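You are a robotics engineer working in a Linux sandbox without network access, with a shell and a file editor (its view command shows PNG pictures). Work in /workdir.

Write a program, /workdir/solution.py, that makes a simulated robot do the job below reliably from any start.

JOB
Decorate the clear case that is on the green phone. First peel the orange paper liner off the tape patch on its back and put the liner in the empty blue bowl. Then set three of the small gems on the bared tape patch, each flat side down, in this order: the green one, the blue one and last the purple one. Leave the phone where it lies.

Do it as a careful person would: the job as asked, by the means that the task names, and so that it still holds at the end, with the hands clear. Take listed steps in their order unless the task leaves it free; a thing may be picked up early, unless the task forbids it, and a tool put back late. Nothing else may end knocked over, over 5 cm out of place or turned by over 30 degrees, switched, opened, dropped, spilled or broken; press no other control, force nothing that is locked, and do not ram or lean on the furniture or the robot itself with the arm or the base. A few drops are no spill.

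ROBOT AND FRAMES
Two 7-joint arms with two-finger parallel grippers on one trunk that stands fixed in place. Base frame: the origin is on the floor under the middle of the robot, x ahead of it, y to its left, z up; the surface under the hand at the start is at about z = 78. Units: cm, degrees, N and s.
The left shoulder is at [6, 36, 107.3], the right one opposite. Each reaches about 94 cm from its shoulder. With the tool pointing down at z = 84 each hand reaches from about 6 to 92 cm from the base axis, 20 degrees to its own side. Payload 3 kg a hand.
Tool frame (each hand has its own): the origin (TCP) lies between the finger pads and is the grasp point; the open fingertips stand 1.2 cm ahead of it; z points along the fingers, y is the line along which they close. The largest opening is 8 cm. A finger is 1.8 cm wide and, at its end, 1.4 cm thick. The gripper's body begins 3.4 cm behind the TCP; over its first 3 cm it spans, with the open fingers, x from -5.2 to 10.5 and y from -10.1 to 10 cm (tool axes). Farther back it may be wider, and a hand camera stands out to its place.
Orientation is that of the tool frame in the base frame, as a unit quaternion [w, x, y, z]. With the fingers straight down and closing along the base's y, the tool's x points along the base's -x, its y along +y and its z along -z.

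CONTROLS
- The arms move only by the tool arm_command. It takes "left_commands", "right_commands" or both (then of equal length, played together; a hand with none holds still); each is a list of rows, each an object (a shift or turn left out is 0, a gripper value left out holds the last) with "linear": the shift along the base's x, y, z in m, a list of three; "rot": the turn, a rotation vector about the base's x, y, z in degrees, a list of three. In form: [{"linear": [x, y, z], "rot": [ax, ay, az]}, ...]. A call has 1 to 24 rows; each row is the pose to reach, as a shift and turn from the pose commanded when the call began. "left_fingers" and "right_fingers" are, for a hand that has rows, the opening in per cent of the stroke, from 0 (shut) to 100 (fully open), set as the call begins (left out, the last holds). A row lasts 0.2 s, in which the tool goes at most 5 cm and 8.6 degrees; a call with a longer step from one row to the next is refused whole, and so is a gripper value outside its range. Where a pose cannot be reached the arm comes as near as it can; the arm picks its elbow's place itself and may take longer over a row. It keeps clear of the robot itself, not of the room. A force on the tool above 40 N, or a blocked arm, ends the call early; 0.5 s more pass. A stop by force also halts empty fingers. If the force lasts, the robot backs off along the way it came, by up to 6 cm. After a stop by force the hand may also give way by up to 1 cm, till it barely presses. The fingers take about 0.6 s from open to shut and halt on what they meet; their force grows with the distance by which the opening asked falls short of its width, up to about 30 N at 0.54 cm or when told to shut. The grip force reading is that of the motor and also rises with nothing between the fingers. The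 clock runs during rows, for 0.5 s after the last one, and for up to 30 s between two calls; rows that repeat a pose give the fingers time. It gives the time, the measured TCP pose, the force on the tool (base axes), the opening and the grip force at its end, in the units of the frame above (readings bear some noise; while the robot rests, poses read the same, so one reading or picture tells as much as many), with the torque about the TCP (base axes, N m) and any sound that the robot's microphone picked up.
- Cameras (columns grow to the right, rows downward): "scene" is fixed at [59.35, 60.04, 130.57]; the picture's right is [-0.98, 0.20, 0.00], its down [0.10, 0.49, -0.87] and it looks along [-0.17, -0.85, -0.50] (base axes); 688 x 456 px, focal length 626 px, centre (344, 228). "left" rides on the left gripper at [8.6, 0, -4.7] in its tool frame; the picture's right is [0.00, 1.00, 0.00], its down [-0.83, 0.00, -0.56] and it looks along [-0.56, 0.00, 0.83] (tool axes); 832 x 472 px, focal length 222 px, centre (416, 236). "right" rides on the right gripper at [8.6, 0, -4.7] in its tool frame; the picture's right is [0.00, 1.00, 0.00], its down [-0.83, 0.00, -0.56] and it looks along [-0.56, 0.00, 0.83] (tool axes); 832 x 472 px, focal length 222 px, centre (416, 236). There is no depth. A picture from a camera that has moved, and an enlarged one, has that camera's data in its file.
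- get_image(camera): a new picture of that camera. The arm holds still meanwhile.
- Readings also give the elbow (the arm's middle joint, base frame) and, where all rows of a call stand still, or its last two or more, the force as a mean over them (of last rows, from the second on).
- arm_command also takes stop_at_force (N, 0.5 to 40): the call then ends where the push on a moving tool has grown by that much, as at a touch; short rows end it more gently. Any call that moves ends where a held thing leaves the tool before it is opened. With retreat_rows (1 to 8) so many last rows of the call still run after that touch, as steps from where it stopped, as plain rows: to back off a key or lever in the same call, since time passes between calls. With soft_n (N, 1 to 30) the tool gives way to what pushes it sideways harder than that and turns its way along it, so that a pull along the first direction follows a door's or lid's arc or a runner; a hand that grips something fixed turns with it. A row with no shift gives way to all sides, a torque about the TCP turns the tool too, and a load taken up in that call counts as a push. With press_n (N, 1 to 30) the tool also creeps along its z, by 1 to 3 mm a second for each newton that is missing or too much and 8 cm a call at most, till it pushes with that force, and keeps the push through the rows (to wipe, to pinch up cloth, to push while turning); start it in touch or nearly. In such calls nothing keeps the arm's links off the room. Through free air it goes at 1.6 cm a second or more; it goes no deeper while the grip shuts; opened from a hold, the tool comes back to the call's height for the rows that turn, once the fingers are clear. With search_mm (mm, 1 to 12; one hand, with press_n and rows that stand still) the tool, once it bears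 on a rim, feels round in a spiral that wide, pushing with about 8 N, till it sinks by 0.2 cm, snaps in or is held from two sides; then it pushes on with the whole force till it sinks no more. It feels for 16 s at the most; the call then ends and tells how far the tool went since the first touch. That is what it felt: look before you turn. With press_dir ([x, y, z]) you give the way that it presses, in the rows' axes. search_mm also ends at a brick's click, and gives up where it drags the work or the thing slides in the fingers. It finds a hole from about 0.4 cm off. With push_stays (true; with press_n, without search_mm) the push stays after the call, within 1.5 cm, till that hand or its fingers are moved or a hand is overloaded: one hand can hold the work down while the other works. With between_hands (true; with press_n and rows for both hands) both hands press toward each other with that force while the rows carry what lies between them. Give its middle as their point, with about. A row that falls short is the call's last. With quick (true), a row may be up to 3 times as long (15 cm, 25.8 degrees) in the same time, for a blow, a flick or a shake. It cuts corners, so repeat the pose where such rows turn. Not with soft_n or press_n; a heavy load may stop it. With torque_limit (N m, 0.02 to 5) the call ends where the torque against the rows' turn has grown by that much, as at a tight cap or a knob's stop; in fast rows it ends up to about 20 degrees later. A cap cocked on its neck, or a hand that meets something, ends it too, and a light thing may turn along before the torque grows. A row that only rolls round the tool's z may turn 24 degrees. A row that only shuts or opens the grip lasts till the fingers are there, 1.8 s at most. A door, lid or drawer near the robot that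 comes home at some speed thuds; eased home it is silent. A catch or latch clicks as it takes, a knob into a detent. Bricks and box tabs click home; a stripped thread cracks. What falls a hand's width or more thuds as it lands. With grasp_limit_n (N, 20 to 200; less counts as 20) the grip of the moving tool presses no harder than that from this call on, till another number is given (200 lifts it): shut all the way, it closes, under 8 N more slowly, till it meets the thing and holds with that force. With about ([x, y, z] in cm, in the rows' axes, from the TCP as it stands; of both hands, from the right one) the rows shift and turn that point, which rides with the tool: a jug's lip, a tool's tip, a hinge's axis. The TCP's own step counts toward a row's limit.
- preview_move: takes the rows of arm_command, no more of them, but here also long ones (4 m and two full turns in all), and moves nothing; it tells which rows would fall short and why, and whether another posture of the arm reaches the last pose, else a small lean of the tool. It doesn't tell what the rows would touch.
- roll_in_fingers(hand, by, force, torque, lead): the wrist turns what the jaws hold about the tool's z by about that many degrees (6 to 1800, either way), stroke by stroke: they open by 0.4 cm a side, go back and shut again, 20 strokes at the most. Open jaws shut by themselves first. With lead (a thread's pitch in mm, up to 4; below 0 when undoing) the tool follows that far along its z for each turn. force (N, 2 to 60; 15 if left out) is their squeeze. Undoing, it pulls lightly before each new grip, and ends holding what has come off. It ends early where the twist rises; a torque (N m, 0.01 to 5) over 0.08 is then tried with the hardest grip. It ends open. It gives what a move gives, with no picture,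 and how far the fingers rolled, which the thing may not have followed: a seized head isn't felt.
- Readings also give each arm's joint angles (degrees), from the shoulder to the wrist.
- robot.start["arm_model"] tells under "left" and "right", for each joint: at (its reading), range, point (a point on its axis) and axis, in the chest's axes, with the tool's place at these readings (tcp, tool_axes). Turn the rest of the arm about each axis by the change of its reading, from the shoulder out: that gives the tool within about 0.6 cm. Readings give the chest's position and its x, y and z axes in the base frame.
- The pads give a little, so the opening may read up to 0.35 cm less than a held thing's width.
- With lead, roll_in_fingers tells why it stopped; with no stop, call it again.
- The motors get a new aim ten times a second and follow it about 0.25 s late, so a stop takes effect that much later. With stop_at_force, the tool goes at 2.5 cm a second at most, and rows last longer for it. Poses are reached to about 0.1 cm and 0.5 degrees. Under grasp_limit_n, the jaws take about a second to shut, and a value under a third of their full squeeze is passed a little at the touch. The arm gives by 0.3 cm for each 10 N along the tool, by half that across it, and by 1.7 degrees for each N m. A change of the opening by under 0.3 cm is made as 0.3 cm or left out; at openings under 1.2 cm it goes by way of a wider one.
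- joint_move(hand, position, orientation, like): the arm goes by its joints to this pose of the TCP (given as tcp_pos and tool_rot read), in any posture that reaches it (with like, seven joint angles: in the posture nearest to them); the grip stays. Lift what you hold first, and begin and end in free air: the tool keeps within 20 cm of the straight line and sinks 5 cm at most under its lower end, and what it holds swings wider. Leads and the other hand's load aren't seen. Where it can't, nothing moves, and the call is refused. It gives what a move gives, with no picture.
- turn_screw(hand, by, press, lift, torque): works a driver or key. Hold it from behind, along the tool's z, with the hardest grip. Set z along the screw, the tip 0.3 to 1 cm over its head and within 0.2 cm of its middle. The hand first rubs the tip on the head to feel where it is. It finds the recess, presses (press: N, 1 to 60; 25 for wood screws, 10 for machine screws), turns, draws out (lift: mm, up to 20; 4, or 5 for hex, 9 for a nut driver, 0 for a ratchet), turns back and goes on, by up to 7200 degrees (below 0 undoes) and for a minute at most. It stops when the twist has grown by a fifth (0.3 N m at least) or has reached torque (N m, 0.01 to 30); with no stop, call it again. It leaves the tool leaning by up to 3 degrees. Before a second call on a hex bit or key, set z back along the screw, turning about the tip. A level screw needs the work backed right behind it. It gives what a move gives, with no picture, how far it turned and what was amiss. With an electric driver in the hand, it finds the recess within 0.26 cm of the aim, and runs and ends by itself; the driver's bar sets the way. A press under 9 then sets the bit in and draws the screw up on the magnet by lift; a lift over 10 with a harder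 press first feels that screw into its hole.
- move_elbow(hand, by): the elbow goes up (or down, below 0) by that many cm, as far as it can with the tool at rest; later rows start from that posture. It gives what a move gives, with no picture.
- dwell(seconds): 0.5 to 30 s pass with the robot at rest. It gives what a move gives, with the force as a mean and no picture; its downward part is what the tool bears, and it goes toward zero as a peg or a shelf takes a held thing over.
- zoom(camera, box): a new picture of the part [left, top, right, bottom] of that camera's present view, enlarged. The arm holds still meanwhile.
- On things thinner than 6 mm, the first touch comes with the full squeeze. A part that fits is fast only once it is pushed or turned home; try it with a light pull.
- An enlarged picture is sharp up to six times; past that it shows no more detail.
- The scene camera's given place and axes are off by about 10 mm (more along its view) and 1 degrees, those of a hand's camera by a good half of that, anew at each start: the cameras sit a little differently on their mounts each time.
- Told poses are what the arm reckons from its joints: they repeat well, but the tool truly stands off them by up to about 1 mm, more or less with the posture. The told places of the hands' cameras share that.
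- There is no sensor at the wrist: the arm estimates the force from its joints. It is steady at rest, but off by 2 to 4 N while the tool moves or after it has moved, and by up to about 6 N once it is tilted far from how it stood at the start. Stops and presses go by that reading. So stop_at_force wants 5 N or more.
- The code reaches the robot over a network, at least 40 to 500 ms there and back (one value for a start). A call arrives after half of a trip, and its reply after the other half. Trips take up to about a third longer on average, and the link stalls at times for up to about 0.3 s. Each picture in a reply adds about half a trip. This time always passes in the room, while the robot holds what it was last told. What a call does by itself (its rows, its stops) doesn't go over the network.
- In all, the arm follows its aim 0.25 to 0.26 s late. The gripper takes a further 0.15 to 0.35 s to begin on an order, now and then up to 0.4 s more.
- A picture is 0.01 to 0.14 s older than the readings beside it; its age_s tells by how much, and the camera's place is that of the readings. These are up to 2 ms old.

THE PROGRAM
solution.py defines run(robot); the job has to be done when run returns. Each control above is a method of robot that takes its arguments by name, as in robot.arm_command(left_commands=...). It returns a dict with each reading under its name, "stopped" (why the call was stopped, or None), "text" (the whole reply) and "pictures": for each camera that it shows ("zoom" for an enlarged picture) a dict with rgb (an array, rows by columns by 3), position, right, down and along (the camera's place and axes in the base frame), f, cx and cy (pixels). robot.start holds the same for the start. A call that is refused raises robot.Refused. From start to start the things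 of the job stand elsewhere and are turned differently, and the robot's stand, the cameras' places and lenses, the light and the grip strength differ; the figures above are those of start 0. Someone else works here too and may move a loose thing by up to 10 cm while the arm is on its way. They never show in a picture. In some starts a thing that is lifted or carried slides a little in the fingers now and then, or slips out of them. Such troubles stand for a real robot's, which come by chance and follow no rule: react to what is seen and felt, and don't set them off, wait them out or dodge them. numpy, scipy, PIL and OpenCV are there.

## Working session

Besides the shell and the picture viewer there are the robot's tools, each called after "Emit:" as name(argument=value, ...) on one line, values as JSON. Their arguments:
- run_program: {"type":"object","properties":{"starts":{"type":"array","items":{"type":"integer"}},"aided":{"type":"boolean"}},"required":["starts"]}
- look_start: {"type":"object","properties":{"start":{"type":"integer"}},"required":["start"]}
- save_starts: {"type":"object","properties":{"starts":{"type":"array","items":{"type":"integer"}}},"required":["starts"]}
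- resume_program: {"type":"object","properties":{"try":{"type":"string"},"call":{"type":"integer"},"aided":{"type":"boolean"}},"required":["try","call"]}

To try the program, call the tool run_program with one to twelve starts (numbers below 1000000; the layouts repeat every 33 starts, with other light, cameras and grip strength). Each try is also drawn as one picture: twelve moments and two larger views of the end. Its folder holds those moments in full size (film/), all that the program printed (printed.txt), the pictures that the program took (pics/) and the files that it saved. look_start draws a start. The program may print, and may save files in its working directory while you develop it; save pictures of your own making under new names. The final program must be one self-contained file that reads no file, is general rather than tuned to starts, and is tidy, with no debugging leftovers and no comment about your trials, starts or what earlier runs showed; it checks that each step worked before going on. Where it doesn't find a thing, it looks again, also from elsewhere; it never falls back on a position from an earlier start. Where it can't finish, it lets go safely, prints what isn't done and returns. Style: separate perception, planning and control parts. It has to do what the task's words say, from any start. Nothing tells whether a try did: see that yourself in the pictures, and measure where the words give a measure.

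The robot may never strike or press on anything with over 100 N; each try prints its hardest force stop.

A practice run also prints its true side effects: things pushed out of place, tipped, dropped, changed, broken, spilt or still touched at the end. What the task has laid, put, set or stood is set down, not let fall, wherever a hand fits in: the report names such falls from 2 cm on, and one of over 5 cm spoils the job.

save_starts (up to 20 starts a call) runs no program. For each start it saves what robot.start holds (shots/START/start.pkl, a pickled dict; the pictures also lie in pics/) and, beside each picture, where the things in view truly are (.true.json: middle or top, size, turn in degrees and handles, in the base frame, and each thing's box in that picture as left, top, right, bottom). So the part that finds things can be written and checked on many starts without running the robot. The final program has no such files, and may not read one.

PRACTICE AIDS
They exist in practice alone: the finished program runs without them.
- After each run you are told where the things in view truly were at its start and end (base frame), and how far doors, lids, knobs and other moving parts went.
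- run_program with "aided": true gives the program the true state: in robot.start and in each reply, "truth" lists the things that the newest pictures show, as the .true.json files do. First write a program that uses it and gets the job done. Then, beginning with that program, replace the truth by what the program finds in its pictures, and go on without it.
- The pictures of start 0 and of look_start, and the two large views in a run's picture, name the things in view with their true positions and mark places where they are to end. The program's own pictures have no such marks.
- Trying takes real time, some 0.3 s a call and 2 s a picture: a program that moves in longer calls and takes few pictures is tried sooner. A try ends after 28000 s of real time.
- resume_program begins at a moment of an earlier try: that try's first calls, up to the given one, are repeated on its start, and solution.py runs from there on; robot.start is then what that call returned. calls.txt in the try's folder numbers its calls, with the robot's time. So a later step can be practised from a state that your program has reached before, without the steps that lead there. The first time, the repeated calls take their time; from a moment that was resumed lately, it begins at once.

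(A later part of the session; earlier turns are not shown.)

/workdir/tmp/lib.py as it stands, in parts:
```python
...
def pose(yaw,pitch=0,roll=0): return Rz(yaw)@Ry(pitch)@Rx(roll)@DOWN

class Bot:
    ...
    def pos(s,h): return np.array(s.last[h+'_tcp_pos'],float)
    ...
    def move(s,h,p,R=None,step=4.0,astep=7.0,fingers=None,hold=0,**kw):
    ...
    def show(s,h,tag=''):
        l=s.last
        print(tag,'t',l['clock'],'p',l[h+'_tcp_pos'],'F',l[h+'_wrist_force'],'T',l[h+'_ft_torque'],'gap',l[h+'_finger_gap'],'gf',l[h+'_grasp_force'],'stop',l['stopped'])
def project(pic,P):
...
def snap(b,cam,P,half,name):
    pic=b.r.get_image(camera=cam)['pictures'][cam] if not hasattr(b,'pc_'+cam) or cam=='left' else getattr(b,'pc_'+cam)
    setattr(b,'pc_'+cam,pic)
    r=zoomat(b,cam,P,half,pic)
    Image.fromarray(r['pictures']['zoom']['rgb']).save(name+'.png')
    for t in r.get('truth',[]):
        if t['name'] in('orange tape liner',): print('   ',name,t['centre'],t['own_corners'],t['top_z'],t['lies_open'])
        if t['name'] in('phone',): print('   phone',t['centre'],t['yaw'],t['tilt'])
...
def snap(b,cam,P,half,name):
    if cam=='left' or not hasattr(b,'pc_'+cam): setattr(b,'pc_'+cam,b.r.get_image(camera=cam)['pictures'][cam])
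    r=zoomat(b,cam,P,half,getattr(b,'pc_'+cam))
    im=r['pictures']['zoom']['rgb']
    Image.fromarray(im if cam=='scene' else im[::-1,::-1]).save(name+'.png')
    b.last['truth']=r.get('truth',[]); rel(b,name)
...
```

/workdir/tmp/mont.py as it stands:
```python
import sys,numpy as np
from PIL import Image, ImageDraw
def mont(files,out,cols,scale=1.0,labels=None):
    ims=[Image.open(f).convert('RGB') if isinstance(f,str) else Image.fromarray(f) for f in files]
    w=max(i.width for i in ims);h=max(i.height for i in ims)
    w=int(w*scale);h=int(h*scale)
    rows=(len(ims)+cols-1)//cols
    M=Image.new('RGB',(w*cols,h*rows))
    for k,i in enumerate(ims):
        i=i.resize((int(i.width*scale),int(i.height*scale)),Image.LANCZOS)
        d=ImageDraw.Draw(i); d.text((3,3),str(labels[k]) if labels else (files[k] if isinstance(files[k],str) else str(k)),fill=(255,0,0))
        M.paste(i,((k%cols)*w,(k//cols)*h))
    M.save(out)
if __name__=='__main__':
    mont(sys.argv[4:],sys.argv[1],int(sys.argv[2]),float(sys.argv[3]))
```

View /workdir/tmp/m1.png

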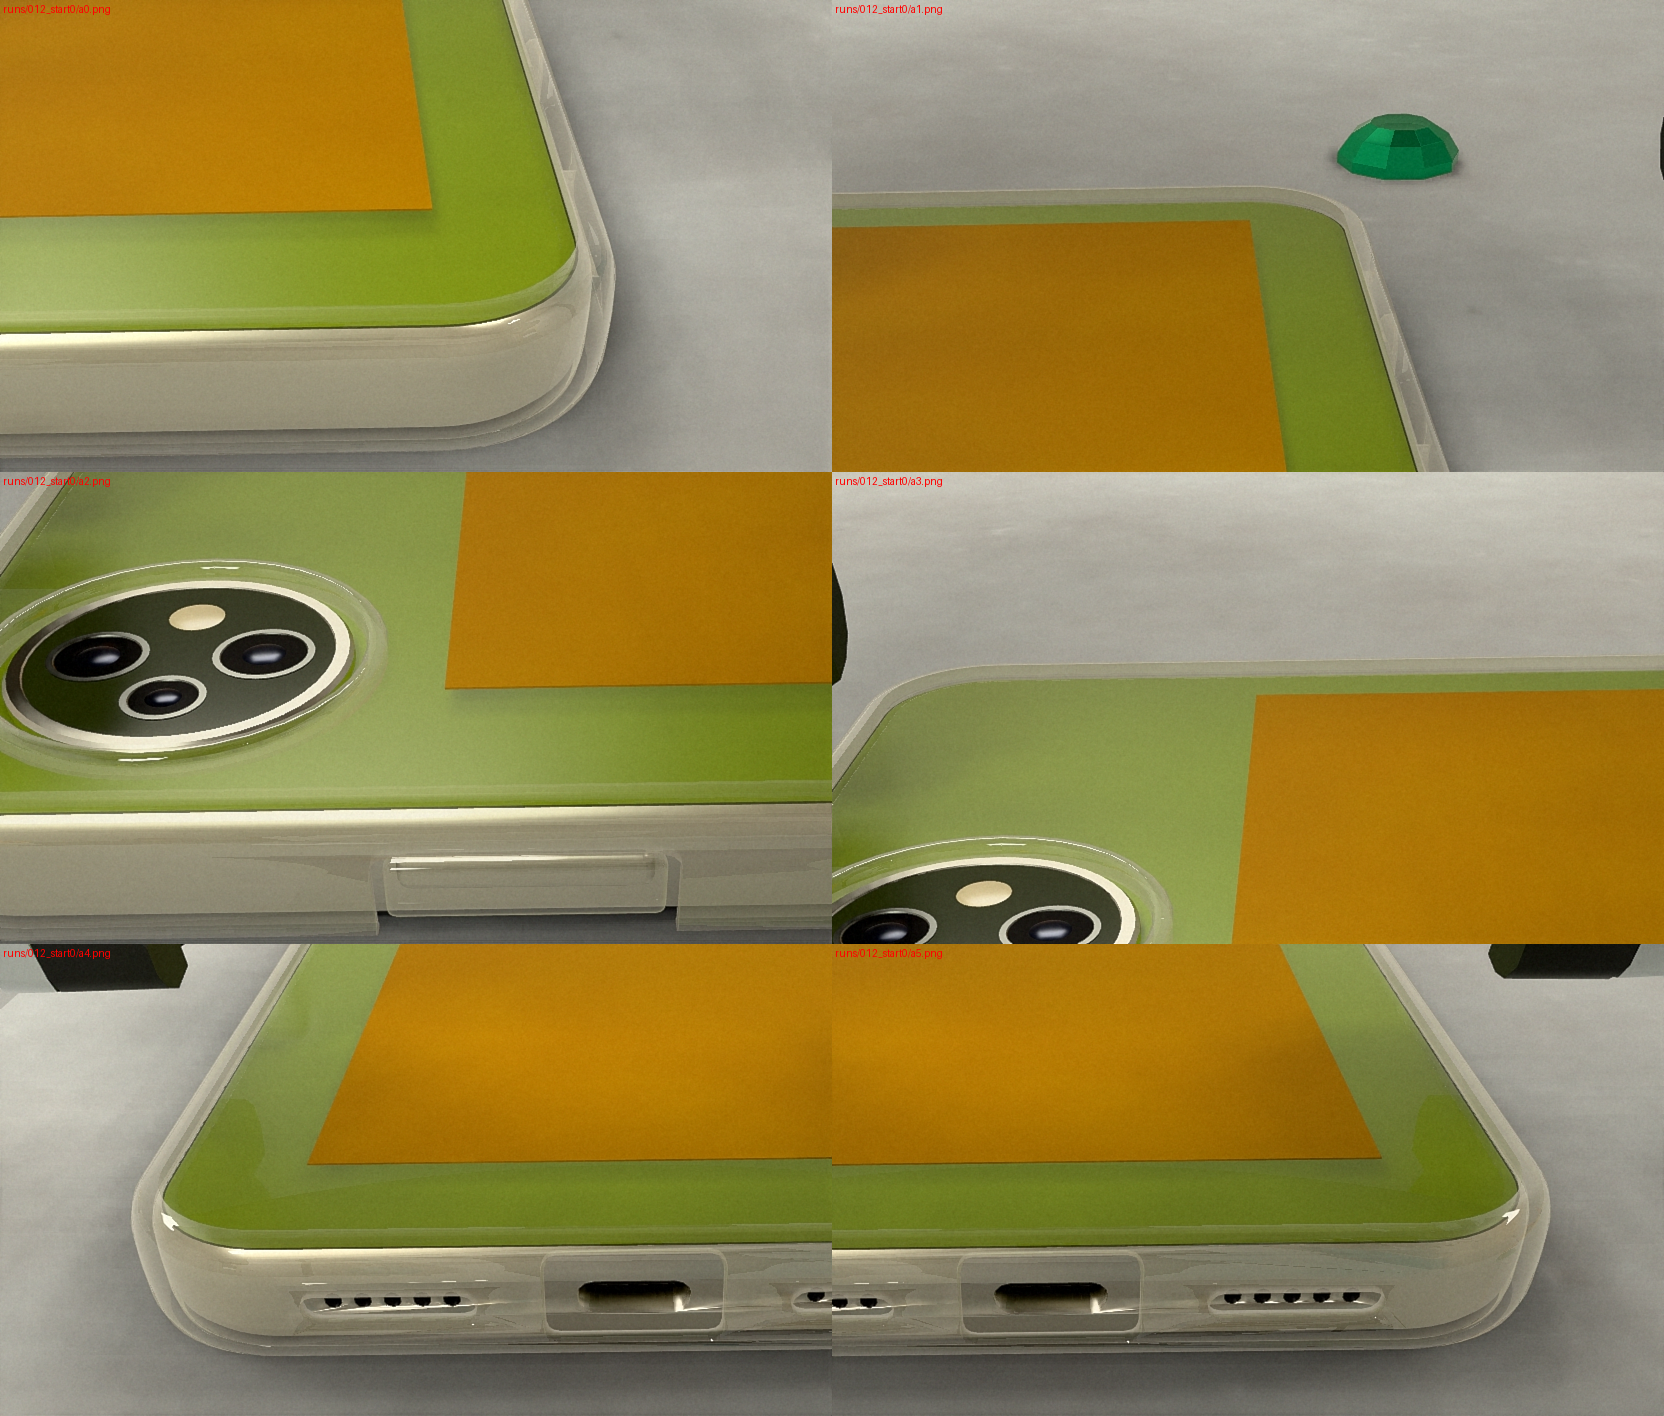

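```bash
cd /workdir && cat > tmp/e1.py <<'E'
def run(robot):
    b=Bot(robot)
    c=np.array([68.6,-0.1,79.0]); u=np.array([np.cos(np.radians(4)),np.sin(np.radians(4)),0]); v=np.array([-u[1],u[0],0])
    b.move('left',[55,25,95],pose(-50),fingers=0)
    b.move('right',[70,-25,95],pose(120),fingers=0)
    h=c+7.6*u-2.0*v
    b.move('right',h+[0,0,8],pose(125,-22))
    b.move('right',h+[0,0,2.0])
    b.move('right',h+[0,0,0.5],step=0.1,stop_at_force=5)
    b.move('right',b.cmd['right'][0],hold=6,press_n=20,push_stays=True); b.show('right')
    k=0
    g=c-4.6*u+1.4*v
    b.move('left',g+[-3,5,8],pose(-41,-19),fingers=0)
    b.move('left',g+[0,0,2.0]); b.show('left')
    if np.linalg.norm(b.pos('left')-g)>3: return
    b.move('left',g+[0,0,0.5],step=0.05,stop_at_force=5); b.show('left','touch')
    p=b.cmd['left'][0]
    b.move('left',p-[0,0,0.2],hold=3); b.show('left','press')
    snap(b,'left',g,140,f'a{k}');k+=1
    p=b.cmd['left'][0]
    for j in range(4):
        b.move('left',p+u*0.5*(j+1),step=0.05,hold=3); b.show('left','drag');b.show('right')
        snap(b,'left',g,140,f'a{k}');k+=1
    b.move('left',b.cmd['left'][0]+[-2,1,3]); b.show('left','up')
    snap(b,'left',g,140,f'a{k}');k+=1
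E
cat tmp/lib.py tmp/e1.py > solution.py
```

```text
(no output)
```

Emit:
run_program(starts=[0], aided=true)

```text
start 0: the program ran to its end; ended at 45 s after 27 calls; force stops 0; side effects: case is still touched; picture: runs/013_start0/film.png
truly, at the start (base frame, cm): orange tape liner middle [68.6, -0.1, 79.0], its own corners [[63.1, 2.1, 79.0], [63.5, -3.0, 79.0], [74.0, -2.2, 79.0], [73.6, 2.9, 79.0]], 100% lying open; soaking bowl middle [41.3, -10.8, 81.0], turned 66.0 degrees; flat-back gem middle [61.7, -8.4, 78.2], turned 21.0 degrees; taped case back top [68.7, 0.0, 79.0], turned -86.0 degrees; flat-back gem middle [39.6, 1.8, 78.2], turned 6.0 degrees; flat-back gem middle [55.6, -4.5, 78.2], turned -76.0 degrees; water bead pouch middle [69.7, 11.4, 78.6]; clear phone case middle [69.9, 0.1, 78.5], turned -86.0 degrees; phone middle [69.9, 0.1, 78.5], turned -86.0 degrees; denim phone case middle [72.0, -33.5, 78.9], turned -89.0 degrees; spoon middle [60.5, 36.0, 78.9], turned -82.0 degrees; yellow backdrop board middle [71.5, -38.5, 78.2], turned -91.0 degrees; denim pocket middle [67.2, -46.1, 78.6], its own corners [[63.0, -42.6, 78.5], [62.3, -48.6, 78.5], [67.2, -49.8, 78.8], [68.1, -42.6, 78.7]], 77% lying open; bead bowl middle [74.0, 36.0, 80.8], turned -90.0 degrees; brass jeans button middle [77.0, -46.5, 78.6], turned -90.0 degrees; rubber hand roller middle [90.1, -2.1, 78.8], turned -86.0 degrees
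truly, at the end (base frame, cm): orange tape liner middle [68.7, 0.0, 79.0], its own corners [[63.3, 2.2, 79.0], [63.7, -2.9, 79.0], [74.1, -2.1, 79.0], [73.7, 3.0, 79.0]], 100% lying open; soaking bowl middle [41.3, -10.8, 81.0], turned 66.0 degrees; flat-back gem middle [61.7, -8.4, 78.2], turned 21.0 degrees; taped case back top [68.8, 0.1, 79.0], turned -85.0 degrees; flat-back gem middle [39.6, 1.8, 78.2], turned 6.0 degrees; flat-back gem middle [55.6, -4.5, 78.2], turned -76.0 degrees; phone volume up key middle [74.1, -3.2, 78.5], slid to -0.0 (shut 0.0, open 0.0); volume up key cover middle [74.1, -3.5, 78.5], slid to -0.0 (shut 0.0, open 0.1); phone volume down key middle [72.7, -3.3, 78.5], slid to -0.0 (shut 0.0, open 0.0); phone power key middle [73.1, 4.2, 78.5], slid to -0.0 (shut 0.0, open 0.0); phone middle [70.0, 0.2, 78.5], turned -85.0 degrees; power key cover middle [73.0, 4.4, 78.5], slid to -0.0 (shut 0.0, open 0.1); clear phone case middle [70.0, 0.2, 78.5], turned -85.0 degrees; water bead pouch middle [69.7, 11.4, 78.6]; rubber hand roller middle [90.1, -2.1, 78.8], turned -86.0 degrees; rubber roll middle [90.5, -8.5, 79.3], turned to 0.0 degrees (shut 0.0, open 360.0)
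truly, parts that move: rubber roll turns from 0 (shut) to 360 (open) degrees: 0 at the start, 0 to 0 on the way, 0 at the end; power key cover slides from 0 (shut) to 1 (open) mm: -0 at the start, -0 to -0 on the way, -0 at the end; phone power key slides from 0 (shut) to 0 (open) mm: -0 at the start, -0 to -0 on the way, -0 at the end; phone volume up key slides from 0 (shut) to 0 (open) mm: -0 at the start, -0 to -0 on the way, -0 at the end; volume up key cover slides from 0 (shut) to 1 (open) mm: -0 at the start, -0 to -0 on the way, -0 at the end; phone volume down key slides from 0 (shut) to 0 (open) mm: -0 at the start, -0 to -0 on the way, -0 at the end
 t 15.6 p [76.4, -1.51, 80.45] F [-2.7, -7.2, 20.1] T [-0.1, -0.01, 0.25] gap 0.0 gf 23.3 stop None
 t 19.6 p [63.91, 1.03, 81.12] F [0.8, -0.7, 1.1] T [0.2, 0.12, 0.04] gap 0.0 gf 24.0 stop None
touch t 23.4 p [63.85, 1.04, 80.51] F [-1.3, 0.2, 1.9] T [0.15, -0.12, 0.1] gap 0.0 gf 23.1 stop stopped in row 15 (left hand): the force on the tool changed by as much as was asked; the commanded pose now lies on the row's line, as far along as the tool got
press t 25.0 p [63.91, 1.02, 80.47] F [-2.5, 0.4, 4.0] T [0.15, -0.16, 0.08] gap 0.0 gf 24.0 stop None
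     a0 phone [69.9, 0.1, 78.5] -85.0 0 liner rel [[-6.7, 2.1, 0.5], [-6.3, -3.1, 0.5], [4.1, -2.2, 0.5], [3.7, 2.9, 0.5]] top 79.0 open 1.0
drag t 29.1 p [64.35, 1.04, 80.48] F [-3.9, -0.7, 5.5] T [0.14, -0.16, 0.03] gap 0.0 gf 23.5 stop None
 t 29.1 p [76.44, -1.43, 80.46] F [-1.4, -6.5, 19.3] T [-0.08, -0.01, 0.23] gap 0.0 gf 23.9 stop None
     a1 phone [70.0, 0.2, 78.5] -85.0 0 liner rel [[-6.8, 2.0, 0.5], [-6.4, -3.2, 0.5], [4.0, -2.3, 0.5], [3.6, 2.8, 0.5]] top 79.0 open 1.0
drag t 33.4 p [64.83, 1.09, 80.47] F [-4.4, -1.6, 4.8] T [0.21, 0.0, 0.13] gap 0.0 gf 23.8 stop None
 t 33.4 p [76.46, -1.42, 80.46] F [-0.6, -6.3, 18.9] T [-0.05, -0.03, 0.23] gap 0.0 gf 23.6 stop None
     a2 phone [70.0, 0.2, 78.5] -85.0 0 liner rel [[-6.8, 2.0, 0.5], [-6.4, -3.2, 0.5], [4.1, -2.3, 0.5], [3.6, 2.8, 0.5]] top 79.0 open 1.0
drag t 37.7 p [65.35, 1.12, 80.47] F [-3.9, -0.6, 5.7] T [0.07, -0.13, 0.13] gap 0.0 gf 23.2 stop None
 t 37.7 p [76.47, -1.42, 80.46] F [-0.1, -5.8, 18.5] T [-0.06, -0.05, 0.23] gap 0.0 gf 23.3 stop None
     a3 phone [70.0, 0.2, 78.5] -85.0 0 liner rel [[-6.8, 2.0, 0.5], [-6.3, -3.2, 0.5], [4.1, -2.3, 0.5], [3.7, 2.8, 0.5]] top 79.0 open 1.0
drag t 42.0 p [65.83, 1.14, 80.47] F [-4.0, -0.9, 6.7] T [0.12, -0.02, 0.09] gap 0.0 gf 23.5 stop None
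 t 42.0 p [76.48, -1.41, 80.46] F [0.5, -5.4, 18.4] T [-0.04, -0.07, 0.23] gap 0.0 gf 24.0 stop None
     a4 phone [70.0, 0.2, 78.5] -85.0 0 liner rel [[-6.7, 2.0, 0.5], [-6.3, -3.1, 0.5], [4.1, -2.3, 0.5], [3.7, 2.8, 0.5]] top 79.0 open 1.0
up t 44.5 p [63.94, 2.09, 83.27] F [0.2, -0.1, 1.7] T [0.28, 0.07, 0.11] gap 0.0 gf 23.3 stop None
     a5 phone [70.0, 0.2, 78.5] -85.0 0 liner rel [[-6.7, 2.0, 0.5], [-6.3, -3.1, 0.5], [4.1, -2.3, 0.5], [3.7, 2.8, 0.5]] top 79.0 open 1.0
```

```bash
cd /workdir && python3 tmp/mont.py tmp/m1.png 2 0.8 runs/013_start0/a{0,1,4,5}.png
```

```text
(no output)
```

View /workdir/tmp/m1.png

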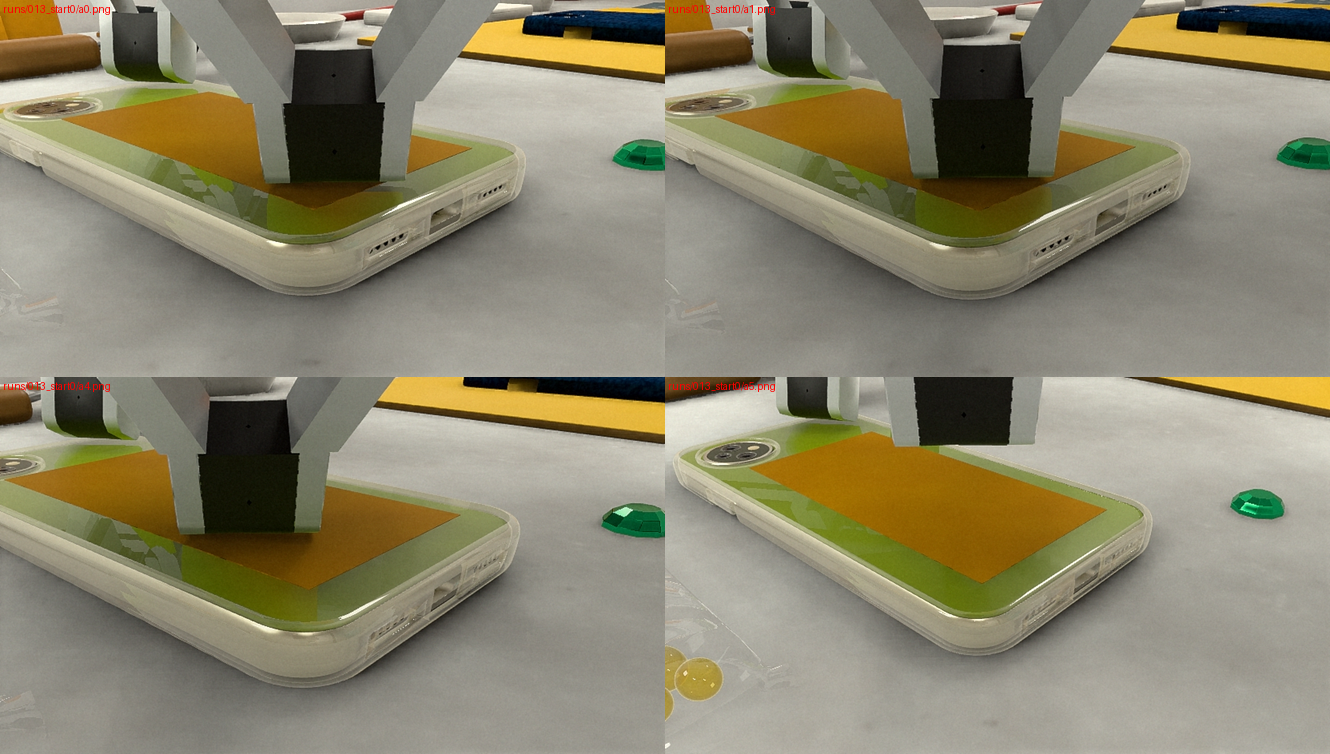

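```bash
cd /workdir && cat > tmp/e1.py <<'E'
def run(robot):
    b=Bot(robot)
    c=np.array([68.6,-0.1,79.0]); u=np.array([np.cos(np.radians(4)),np.sin(np.radians(4)),0]); v=np.array([-u[1],u[0],0])
    k=0
    g=c-4.6*u
    b.move('left',g+[0,0,8],pose(4),fingers=72)
    b.move('left',g+[0,0,1.7]); b.show('left')
    b.move('left',g+[0,0,0.5],step=0.05,stop_at_force=5); b.show('left','touch')
    b.move('left',b.cmd['left'][0],hold=4,press_n=4); b.show('left','press')
    snap(b,'left',g,170,f'a{k}');k+=1
    for op in (68,64,60,56,52,48,44):
        b.move('left',b.cmd['left'][0],hold=4,press_n=4,fingers=op); b.show('left',f'op{op}')
        if op in (64,60,56,52,44): snap(b,'left',g,170,f'a{k}');k+=1
E
cat tmp/lib.py tmp/e1.py > solution.py
```

```text
(no output)
```

Emit:
run_program(starts=[0], aided=true)

```text
start 0: the program ran to its end; ended at 26 s after 23 calls; force stops 0; side effects: case is still touched; case/foil is still touched; picture: runs/014_start0/film.png
truly, at the start (base frame, cm): orange tape liner middle [68.6, -0.1, 79.0], its own corners [[63.1, 2.1, 79.0], [63.5, -3.0, 79.0], [74.0, -2.2, 79.0], [73.6, 2.9, 79.0]], 100% lying open; soaking bowl middle [41.3, -10.8, 81.0], turned 66.0 degrees; flat-back gem middle [61.7, -8.4, 78.2], turned 21.0 degrees; taped case back top [68.7, 0.0, 79.0], turned -86.0 degrees; flat-back gem middle [39.6, 1.8, 78.2], turned 6.0 degrees; flat-back gem middle [55.6, -4.5, 78.2], turned -76.0 degrees; water bead pouch middle [69.7, 11.4, 78.6]; clear phone case middle [69.9, 0.1, 78.5], turned -86.0 degrees; phone middle [69.9, 0.1, 78.5], turned -86.0 degrees; denim phone case middle [72.0, -33.5, 78.9], turned -89.0 degrees; spoon middle [60.5, 36.0, 78.9], turned -82.0 degrees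; yellow backdrop board middle [71.5, -38.5, 78.2], turned -91.0 degrees; denim pocket middle [67.2, -46.1, 78.6], its own corners [[63.0, -42.6, 78.5], [62.3, -48.6, 78.5], [67.2, -49.8, 78.8], [68.1, -42.6, 78.7]], 77% lying open; bead bowl middle [74.0, 36.0, 80.8], turned -90.0 degrees; brass jeans button middle [77.0, -46.5, 78.6], turned -90.0 degrees; rubber hand roller middle [90.1, -2.1, 78.8], turned -86.0 degrees
truly, at the end (base frame, cm): orange tape liner middle [68.8, -0.6, 79.2], its own corners [[63.2, 1.1, 79.0], [64.6, -1.7, 79.0], [74.3, -2.6, 79.0], [73.6, 2.5, 79.0]], 96% lying open; soaking bowl middle [41.3, -10.8, 81.0], turned 66.0 degrees; flat-back gem middle [61.7, -8.4, 78.2], turned 21.0 degrees; taped case back top [68.9, -0.7, 79.0], turned -82.0 degrees; flat-back gem middle [39.6, 1.8, 78.2], turned 6.0 degrees; flat-back gem middle [55.6, -4.5, 78.2], turned -76.0 degrees; clear phone case middle [70.1, -0.5, 78.5], turned -82.0 degrees; phone middle [70.1, -0.5, 78.5], turned -82.0 degrees; power key cover middle [72.9, 3.9, 78.5], slid to -0.0 (shut 0.0, open 0.1); water bead pouch middle [69.7, 11.4, 78.6]; rubber hand roller middle [90.1, -2.1, 78.8], turned -86.0 degrees; rubber roll middle [90.5, -8.5, 79.3], turned to 0.0 degrees (shut 0.0, open 360.0); denim phone case middle [72.0, -33.5, 78.9], turned -89.0 degrees; flat-back gem middle [92.1, -18.1, 78.6], turned -39.0 degrees; spoon middle [60.5, 36.0, 78.9], turned -82.0 degrees; yellow backdrop board middle [71.5, -38.5, 78.2], turned -91.0 degrees
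truly, parts that move: rubber roll turns from 0 (shut) to 360 (open) degrees: 0 at the start, 0 to 0 on the way, 0 at the end; power key cover slides from 0 (shut) to 1 (open) mm: -0 at the start, -0 to -0 on the way, -0 at the end; volume down key cover slides from 0 (shut) to 1 (open) mm: -0 at the start, -0 to -0 on the way, -0 at the end
 t 2.9 p [64.0, -0.45, 80.73] F [0.3, -0.7, 0.0] T [0.09, 0.03, 0.18] gap 5.81 gf 0.2 stop None
touch t 6.5 p [64.0, -0.43, 80.26] F [1.2, 0.1, 1.3] T [0.08, -0.01, 0.24] gap 5.81 gf 0.0 stop stopped in row 14 (left hand): the force on the tool changed by as much as was asked; the commanded pose now lies on the row's line, as far along as the tool got
press t 8.1 p [64.0, -0.44, 80.26] F [0.3, 0.3, 3.7] T [0.12, -0.05, 0.21] gap 5.78 gf 0.1 stop None
     a0 phone [69.9, 0.1, 78.5] -86.0 0 liner rel [[-6.7, 2.0, 0.5], [-6.4, -3.1, 0.5], [4.1, -2.3, 0.5], [3.7, 2.8, 0.5]] top 79.0 open 1.0
op68 t 10.6 p [64.01, -0.45, 80.26] F [0.8, 0.2, 3.8] T [0.19, -0.08, 0.17] gap 5.4 gf 0.1 stop None
op64 t 12.3 p [64.01, -0.45, 80.26] F [0.2, 0.3, 4.3] T [0.18, -0.07, 0.24] gap 5.21 gf 3.5 stop None
     a1 phone [69.9, 0.1, 78.5] -85.0 0 liner rel [[-6.7, 1.9, 0.5], [-6.4, -3.1, 0.5], [4.1, -2.3, 0.5], [3.7, 2.8, 0.5]] top 79.0 open 1.0
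op60 t 14.3 p [64.0, -0.44, 80.26] F [1.3, -0.1, 2.3] T [0.11, -0.13, 0.23] gap 4.56 gf 2.2 stop stopped in row 2 (left hand): the held thing left the tool; the commanded pose is now the measured one
     a2 phone [70.0, 0.0, 78.5] -85.0 0 liner rel [[-6.8, 1.9, 0.5], [-6.4, -2.8, 0.6], [4.0, -2.3, 0.5], [3.6, 2.8, 0.5]] top 79.5 open 1.0
op56 t 17.2 p [63.99, -0.44, 80.26] F [0.7, 1.0, 4.2] T [0.06, -0.15, 0.26] gap 4.29 gf 1.4 stop None
     a3 phone [70.0, -0.2, 78.5] -84.0 0 liner rel [[-6.8, 1.8, 0.5], [-6.3, -2.3, 0.5], [4.1, -2.2, 0.5], [3.6, 2.9, 0.5]] top 80.0 open 1.0
op52 t 20.1 p [63.98, -0.44, 80.26] F [0.4, 1.0, 4.4] T [0.07, -0.13, 0.25] gap 4.07 gf 1.3 stop None
     a4 phone [70.0, -0.3, 78.5] -84.0 0 liner rel [[-6.8, 1.8, 0.5], [-6.1, -2.0, 0.5], [4.2, -2.2, 0.5], [3.6, 2.9, 0.5]] top 80.3 open 0.99
op48 t 23.0 p [63.97, -0.43, 80.26] F [-0.3, 0.6, 4.0] T [0.06, -0.14, 0.2] gap 3.69 gf 0.0 stop None
op44 t 24.9 p [63.97, -0.43, 80.26] F [-0.4, 0.4, 4.2] T [0.15, -0.2, 0.15] gap 3.38 gf 0.6 stop None
     a5 phone [70.1, -0.5, 78.5] -82.0 0 liner rel [[-6.9, 1.6, 0.5], [-5.5, -1.2, 0.5], [4.2, -2.1, 0.5], [3.5, 3.0, 0.5]] top 80.5 open 0.96
```

```bash
cd /workdir && ls runs/014_start0 && python3 tmp/mont.py tmp/m1.png 2 0.9 runs/014_start0/a{0,1,2,3,4,5}.png
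```

```text
a0.png
a1.png
a2.png
a3.png
a4.png
a5.png
calls.txt
film
film.png
pics
printed.txt
solution.py
```

View /workdir/tmp/m1.png

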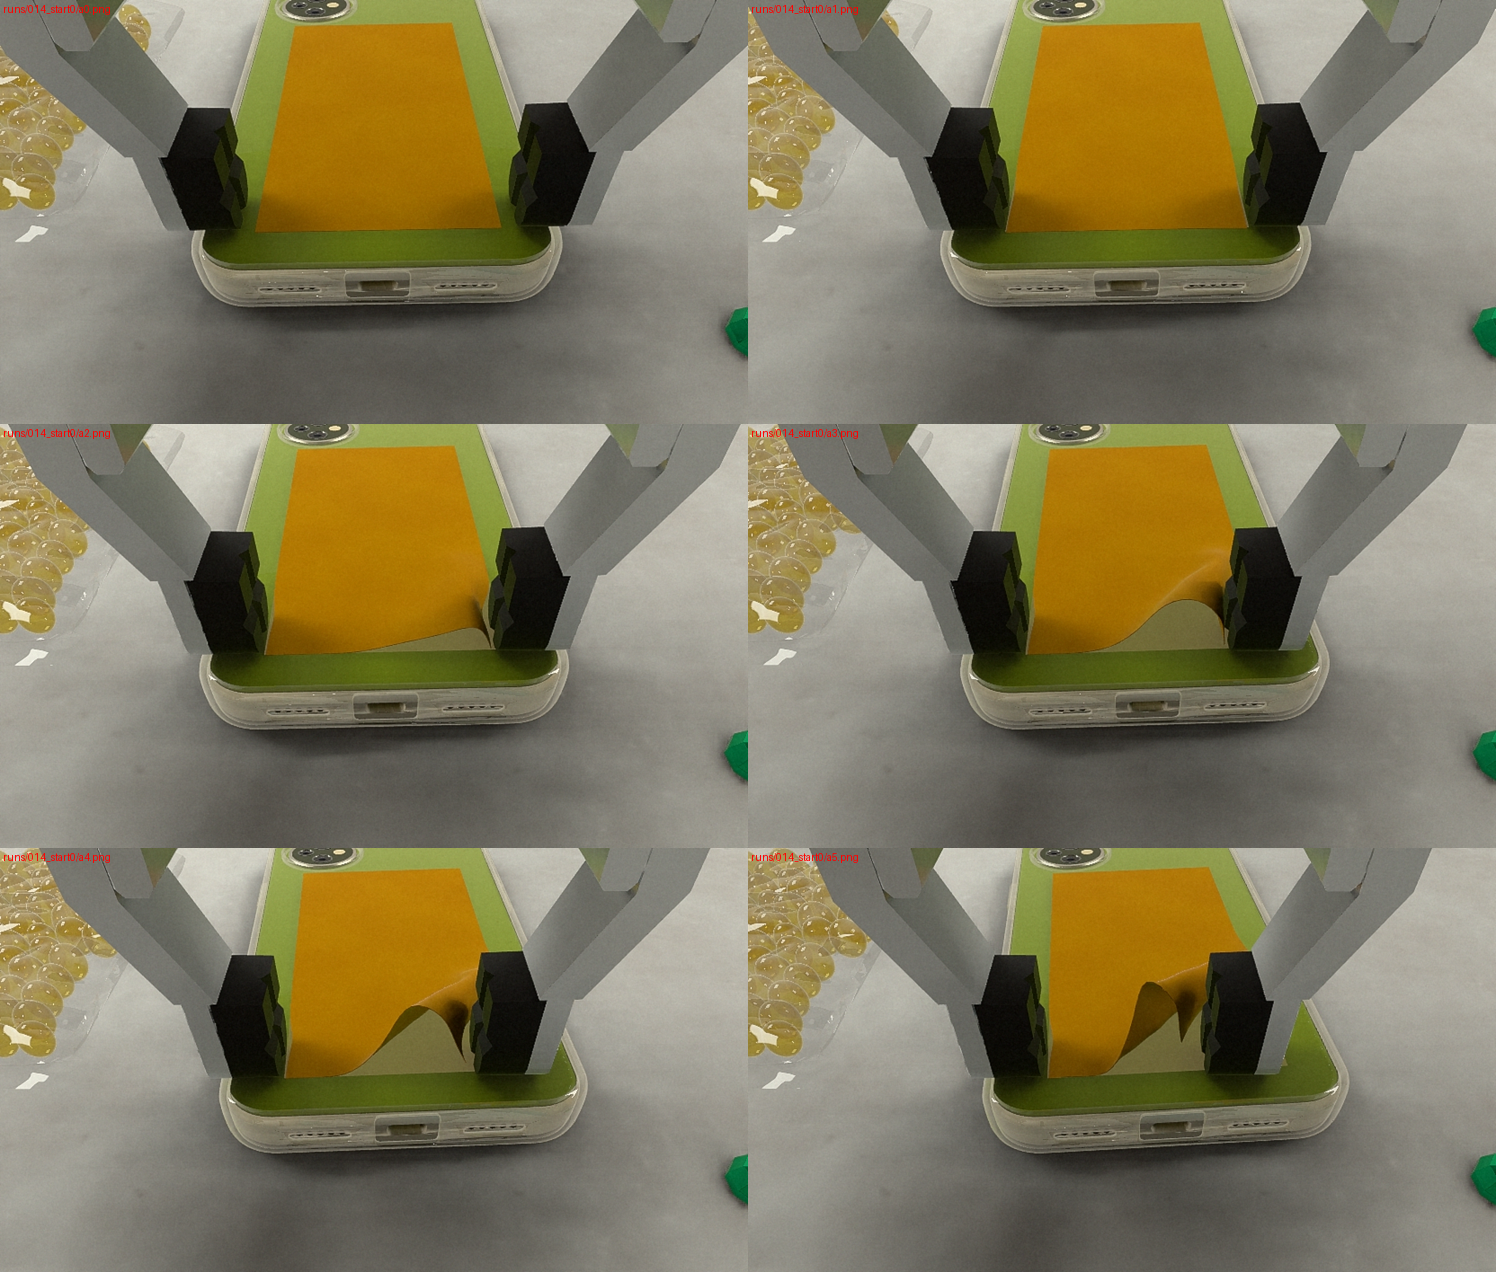

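```bash
cd /workdir && python3 - <<'E'
s=open('tmp/lib.py').read()
s=s.replace("""print(tag,'t',l['clock'],'p',l[h+'_tcp_pos'],'F',l[h+'_wrist_force'],'T',l[h+'_ft_torque'],'gap',l[h+'_finger_gap'],'gf',l[h+'_grasp_force'],'stop',l['stopped'])""",
"""print(tag,'t',l['clock'],'p',l[h+'_tcp_pos'],'F',l[h+'_wrist_force'],'gap',l[h+'_finger_gap'],'gf',l[h+'_grasp_force'],(l['stopped'] or '')[22:80])""")
open('tmp/lib.py','w').write(s)
E
cat > tmp/e1.py <<'E'
def run(robot):
    b=Bot(robot)
    c=np.array([68.6,-0.1,79.0]); u=np.array([np.cos(np.radians(4)),np.sin(np.radians(4)),0]); v=np.array([-u[1],u[0],0])
    k=0
    g=c-4.6*u
    b.move('right',[75,-25,95],pose(90,-30))
    b.move('right',[72,-22,85],pose(90,-30))
    b.move('left',g+[0,0,8],pose(4),fingers=72)
    b.move('left',g+[0,0,1.7])
    b.move('left',g+[0,0,0.5],step=0.05,stop_at_force=5); b.show('left','touch')
    b.move('left',b.cmd['left'][0],hold=4,press_n=4); b.show('left','press')
    for op in range(68,-1,-4):
        d=0.16 if op<=60 else 0
        b.move('left',b.cmd['left'][0]+d*v,hold=4,press_n=4,fingers=op); b.show('left',f'op{op}')
        if op in (52,36,20,8,0): snap(b,'left',b.pos('left'),170,f'a{k:02d}');k+=1
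    p=b.cmd['left'][0]
    for du,dz in ((0,1),(1,2.5),(3,4.5),(5,7),(7,10),(8,14)):
        b.move('left',p+du*u+[0,0,dz],step=0.2); b.show('left','peel')
        snap(b,'right',c+[0,0,3],120,f'a{k:02d}');k+=1
    snap(b,'left',b.pos('left'),250,f'a{k:02d}');k+=1
E
cat tmp/lib.py tmp/e1.py > solution.py
```

```text
(no output)
```

Emit:
run_program(starts=[0], aided=true)

```text
start 0: the program ran to its end; ended at 77 s after 49 calls; force stops 0; side effects: none; picture: runs/015_start0/film.png
truly, at the start (base frame, cm): orange tape liner middle [68.6, -0.1, 79.0], its own corners [[63.1, 2.1, 79.0], [63.5, -3.0, 79.0], [74.0, -2.2, 79.0], [73.6, 2.9, 79.0]], 100% lying open; soaking bowl middle [41.3, -10.8, 81.0], turned 66.0 degrees; flat-back gem middle [61.7, -8.4, 78.2], turned 21.0 degrees; taped case back top [68.7, 0.0, 79.0], turned -86.0 degrees; flat-back gem middle [39.6, 1.8, 78.2], turned 6.0 degrees; flat-back gem middle [55.6, -4.5, 78.2], turned -76.0 degrees; water bead pouch middle [69.7, 11.4, 78.6]; clear phone case middle [69.9, 0.1, 78.5], turned -86.0 degrees; phone middle [69.9, 0.1, 78.5], turned -86.0 degrees; denim phone case middle [72.0, -33.5, 78.9], turned -89.0 degrees; spoon middle [60.5, 36.0, 78.9], turned -82.0 degrees; yellow backdrop board middle [71.5, -38.5, 78.2], turned -91.0 degrees; denim pocket middle [67.2, -46.1, 78.6], its own corners [[63.0, -42.6, 78.5], [62.3, -48.6, 78.5], [67.2, -49.8, 78.8], [68.1, -42.6, 78.7]], 77% lying open; bead bowl middle [74.0, 36.0, 80.8], turned -90.0 degrees; brass jeans button middle [77.0, -46.5, 78.6], turned -90.0 degrees; rubber hand roller middle [90.1, -2.1, 78.8], turned -86.0 degrees
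truly, at the end (base frame, cm): orange tape liner middle [68.9, 0.9, 79.7], its own corners [[64.4, 2.5, 80.9], [64.3, -0.1, 80.4], [73.7, -1.7, 79.0], [73.7, 3.4, 79.0]], 87% lying open; soaking bowl middle [41.3, -10.8, 81.0], turned 66.0 degrees; flat-back gem middle [61.7, -8.4, 78.2], turned 21.0 degrees; taped case back top [68.6, 0.8, 79.0], turned -89.0 degrees; flat-back gem middle [39.6, 1.8, 78.2], turned 6.0 degrees; flat-back gem middle [55.6, -4.5, 78.2], turned -76.0 degrees; denim phone case middle [72.0, -33.5, 78.9], turned -89.0 degrees; clear phone case middle [69.8, 0.9, 78.5], turned -89.0 degrees; phone middle [69.8, 0.9, 78.5], turned -89.0 degrees; yellow backdrop board middle [71.5, -38.5, 78.2], turned -91.0 degrees; water bead pouch middle [69.7, 11.4, 78.6]; flat-back gem middle [92.1, -18.1, 78.6], turned -39.0 degrees; flat-back gem middle [93.5, -22.3, 78.6], turned -90.0 degrees; gem dish middle [93.5, -20.0, 78.7], turned -90.0 degrees; rubber roll middle [90.5, -8.5, 79.3], turned to 0.0 degrees (shut 0.0, open 360.0); rubber hand roller middle [90.1, -2.1, 78.8], turned -86.0 degrees
truly, parts that move: rubber roll turns from 0 (shut) to 360 (open) degrees: 0 at the start, 0 to 0 on the way, 0 at the end; volume down key cover slides from 0 (shut) to 1 (open) mm: -0 at the start, -0 to -0 on the way, -0 at the end; power key cover slides from 0 (shut) to 1 (open) mm: -0 at the start, -0 to -0 on the way, -0 at the end; volume up key cover slides from 0 (shut) to 1 (open) mm: -0 at the start, -0 to -0 on the way, -0 at the end; phone volume down key slides from 0 (shut) to 0 (open) mm: -0 at the start, -0 to -0 on the way, -0 at the end; phone volume up key slides from 0 (shut) to 0 (open) mm: -0 at the start, -0 to -0 on the way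, -0 at the end
3 open 0.93
op32 t 32.9 p [63.94, 0.9, 80.24] F [-0.6, -1.3, 4.0] gap 2.43 gf 0.1 
op28 t 34.6 p [63.94, 0.94, 80.24] F [-0.5, -3.2, 4.4] gap 2.13 gf 0.1 
op24 t 36.3 p [63.91, 1.23, 80.25] F [0.5, -1.3, 4.7] gap 1.82 gf 0.1 
op20 t 38.5 p [63.9, 1.34, 80.27] F [0.4, -0.1, 4.7] gap 1.41 gf 0.1 
     a02 phone [69.8, 0.8, 78.5] -89.0 0 liner rel [[-4.5, 1.8, 1.0], [-4.9, -0.3, 0.6], [3.9, -2.5, 0.5], [3.8, 2.6, 0.5]] top 81.4 open 0.86
op16 t 41.5 p [63.9, 1.54, 80.26] F [1.0, 0.3, 2.5] gap 1.41 gf 0.1 
op12 t 43.2 p [63.9, 1.64, 80.27] F [0.9, 0.2, 4.4] gap 1.03 gf 0.3 
op8 t 44.9 p [63.9, 1.84, 80.25] F [-1.1, -0.2, 3.8] gap 0.61 gf 0.2 
     a03 phone [69.8, 0.9, 78.5] -90.0 0 liner rel [[-5.0, 1.9, 2.0], [-4.9, -0.3, 1.3], [3.9, -2.6, 0.5], [3.9, 2.5, 0.5]] top 82.2 open 0.86
op4 t 47.9 p [63.94, 1.97, 80.25] F [-0.5, 0.6, 6.2] gap 0.27 gf 0.0 
op0 t 49.6 p [63.85, 2.15, 80.26] F [-0.2, -1.9, 4.0] gap 0.0 gf 23.1 
     a04 phone [69.8, 0.9, 78.5] -89.0 0 liner rel [[-5.0, 1.8, 2.0], [-5.1, -0.5, 1.5], [3.9, -2.6, 0.5], [3.9, 2.5, 0.5]] top 82.3 open 0.86
peel t 52.1 p [63.92, 2.11, 81.24] F [0.3, -0.1, -0.4] gap 0.0 gf 23.5 
     a05 phone [69.8, 0.9, 78.5] -89.0 0 liner rel [[-4.9, 1.8, 3.0], [-5.3, -0.9, 2.4], [3.9, -2.6, 0.5], [3.9, 2.5, 0.5]] top 82.9 open 0.84
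peel t 56.3 p [64.89, 2.15, 82.69] F [0.4, 0.1, 0.9] gap 0.0 gf 23.4 
     a06 phone [69.8, 0.9, 78.5] -89.0 0 liner rel [[-4.0, 1.8, 4.3], [-4.7, -1.0, 3.4], [3.9, -2.6, 0.5], [3.9, 2.5, 0.5]] top 83.4 open 0.77
peel t 60.6 p [66.79, 2.26, 84.67] F [0.2, -0.6, 2.3] gap 0.0 gf 23.3 
     a07 phone [69.8, 0.9, 78.5] -89.0 0 liner rel [[-3.2, 1.5, 4.4], [-3.7, -1.0, 4.1], [3.9, -2.6, 0.5], [3.9, 2.5, 0.5]] top 83.5 open 0.69
peel t 65.2 p [68.84, 2.38, 87.25] F [0.1, 0.0, 1.2] gap 0.0 gf 23.6 
     a08 phone [69.8, 0.9, 78.5] -89.0 0 liner rel [[-5.4, 1.6, 2.4], [-5.5, -1.0, 1.9], [3.9, -2.6, 0.5], [3.9, 2.5, 0.5]] top 82.5 open 0.87
peel t 70.1 p [70.82, 2.59, 90.2] F [0.1, -0.4, 1.1] gap 0.0 gf 23.5 
     a09 phone [69.8, 0.9, 78.5] -89.0 0 liner rel [[-5.4, 1.6, 2.4], [-5.5, -1.0, 1.9], [3.9, -2.6, 0.5], [3.9, 2.5, 0.5]] top 82.5 open 0.87
peel t 75.6 p [71.86, 2.62, 94.23] F [0.7, -1.0, -1.4] gap 0.0 gf 23.0 
     a10 phone [69.8, 0.9, 78.5] -89.0 0 liner rel [[-5.4, 1.6, 2.4], [-5.5, -1.0, 1.9], [3.9, -2.6, 0.5], [3.9, 2.5, 0.5]] top 82.5 open 0.87
     a11 phone [69.8, 0.9, 78.5] -89.0 0 liner rel [[-5.4, 1.6, 2.4], [-5.5, -1.0, 1.9], [3.9, -2.6, 0.5], [3.9, 2.5, 0.5]] top 82.5 open 0.87
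```

```bash
cd /workdir; R=$(ls -d runs/* | tail -1); python3 tmp/mont.py tmp/m1.png 3 0.7 $R/a??.png; head -c 2500 $R/printed.txt
```

```text
touch t 12.3 p [64.05, -0.32, 80.24] F [-0.3, -0.9, 0.8] gap 5.81 gf 0.1 t hand): the force on the tool changed by as much as was a
press t 14.0 p [64.06, -0.34, 80.23] F [-1.7, -0.3, 4.4] gap 5.78 gf 0.1 
op68 t 15.7 p [64.06, -0.34, 80.23] F [-1.7, -0.8, 4.3] gap 5.47 gf 0.0 
op64 t 17.4 p [64.07, -0.37, 80.24] F [-1.1, -1.7, 3.0] gap 5.17 gf 3.1 
op60 t 18.7 p [64.0, -0.22, 80.26] F [0.2, -0.8, 0.5] gap 4.56 gf 1.8  hand): the held thing left the tool; the commanded pose i
op56 t 20.4 p [64.02, -0.17, 80.25] F [-1.7, -2.5, 3.7] gap 4.33 gf 1.6 
op52 t 22.1 p [64.02, 0.09, 80.25] F [0.0, -0.9, 4.4] gap 4.1 gf 1.8 
     a00 phone [69.8, 0.5, 78.5] -88.0 0 liner rel [[-6.5, 1.5, 0.5], [-6.3, -2.4, 0.5], [4.0, -2.4, 0.5], [3.8, 2.7, 0.5]] top 80.2 open 1.0
op48 t 24.6 p [64.03, 0.22, 80.25] F [0.6, 0.4, 4.0] gap 3.72 gf 1.9 
op44 t 26.4 p [63.97, 0.32, 80.26] F [-0.9, -3.2, 5.3] gap 3.34 gf 0.2 
op40 t 28.0 p [64.0, 0.56, 80.27] F [0.3, -2.5, 2.7] gap 3.08 gf 0.2 
op36 t 29.8 p [64.01, 0.66, 80.26] F [-0.6, -2.3, 4.1] gap 2.77 gf 0.1 
     a01 phone [69.8, 0.8, 78.5] -89.0 0 liner rel [[-6.1, 0.7, 0.6], [-6.0, -1.2, 0.5], [3.9, -2.6, 0.5], [3.8, 2.6, 0.5]] top 81.3 open 0.93
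op32 t 32.9 p [63.94, 0.9, 80.24] F [-0.6, -1.3, 4.0] gap 2.43 gf 0.1 
op28 t 34.6 p [63.94, 0.94, 80.24] F [-0.5, -3.2, 4.4] gap 2.13 gf 0.1 
op24 t 36.3 p [63.91, 1.23, 80.25] F [0.5, -1.3, 4.7] gap 1.82 gf 0.1 
op20 t 38.5 p [63.9, 1.34, 80.27] F [0.4, -0.1, 4.7] gap 1.41 gf 0.1 
     a02 phone [69.8, 0.8, 78.5] -89.0 0 liner rel [[-4.5, 1.8, 1.0], [-4.9, -0.3, 0.6], [3.9, -2.5, 0.5], [3.8, 2.6, 0.5]] top 81.4 open 0.86
op16 t 41.5 p [63.9, 1.54, 80.26] F [1.0, 0.3, 2.5] gap 1.41 gf 0.1 
op12 t 43.2 p [63.9, 1.64, 80.27] F [0.9, 0.2, 4.4] gap 1.03 gf 0.3 
op8 t 44.9 p [63.9, 1.84, 80.25] F [-1.1, -0.2, 3.8] gap 0.61 gf 0.2 
     a03 phone [69.8, 0.9, 78.5] -90.0 0 liner rel [[-5.0, 1.9, 2.0], [-4.9, -0.3, 1.3], [3.9, -2.6, 0.5], [3.9, 2.5, 0.5]] top 82.2 open 0.86
op4 t 47.9 p [63.94, 1.97, 80.25] F [-0.5, 0.6, 6.2] gap 0.27 gf 0.0 
op0 t 49.6 p [63.85, 2.15, 80.26] F [-0.2, -1.9, 4.0] gap 0.0 gf 23.1 
     a04 phone [69.8, 0.9, 78.5] -89.0 0 liner rel [[-5.0, 1.8, 2.0], [-5.1, -0.5, 1.5], [3.9, -2.6, 0.5], [3.9, 2.5, 0.5]] top 82.3 open 0.86
peel t 52.1 p [63.92, 2.11, 81.24] F [0.3, -0.1, -0.4] gap 0.0 gf 23.5 
     a05 phone [69.8, 0.9, 78.5] -89.0 0 liner rel [[-4.9, 1.8, 3.0], [-5.3, -0.9, 2.4], [3.9, -2.6, 0.5], [3.9, 2.5, 0.5]] top 82.9 open 0.84
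peel t 56.3 p [64.89, 2.15, 82
```

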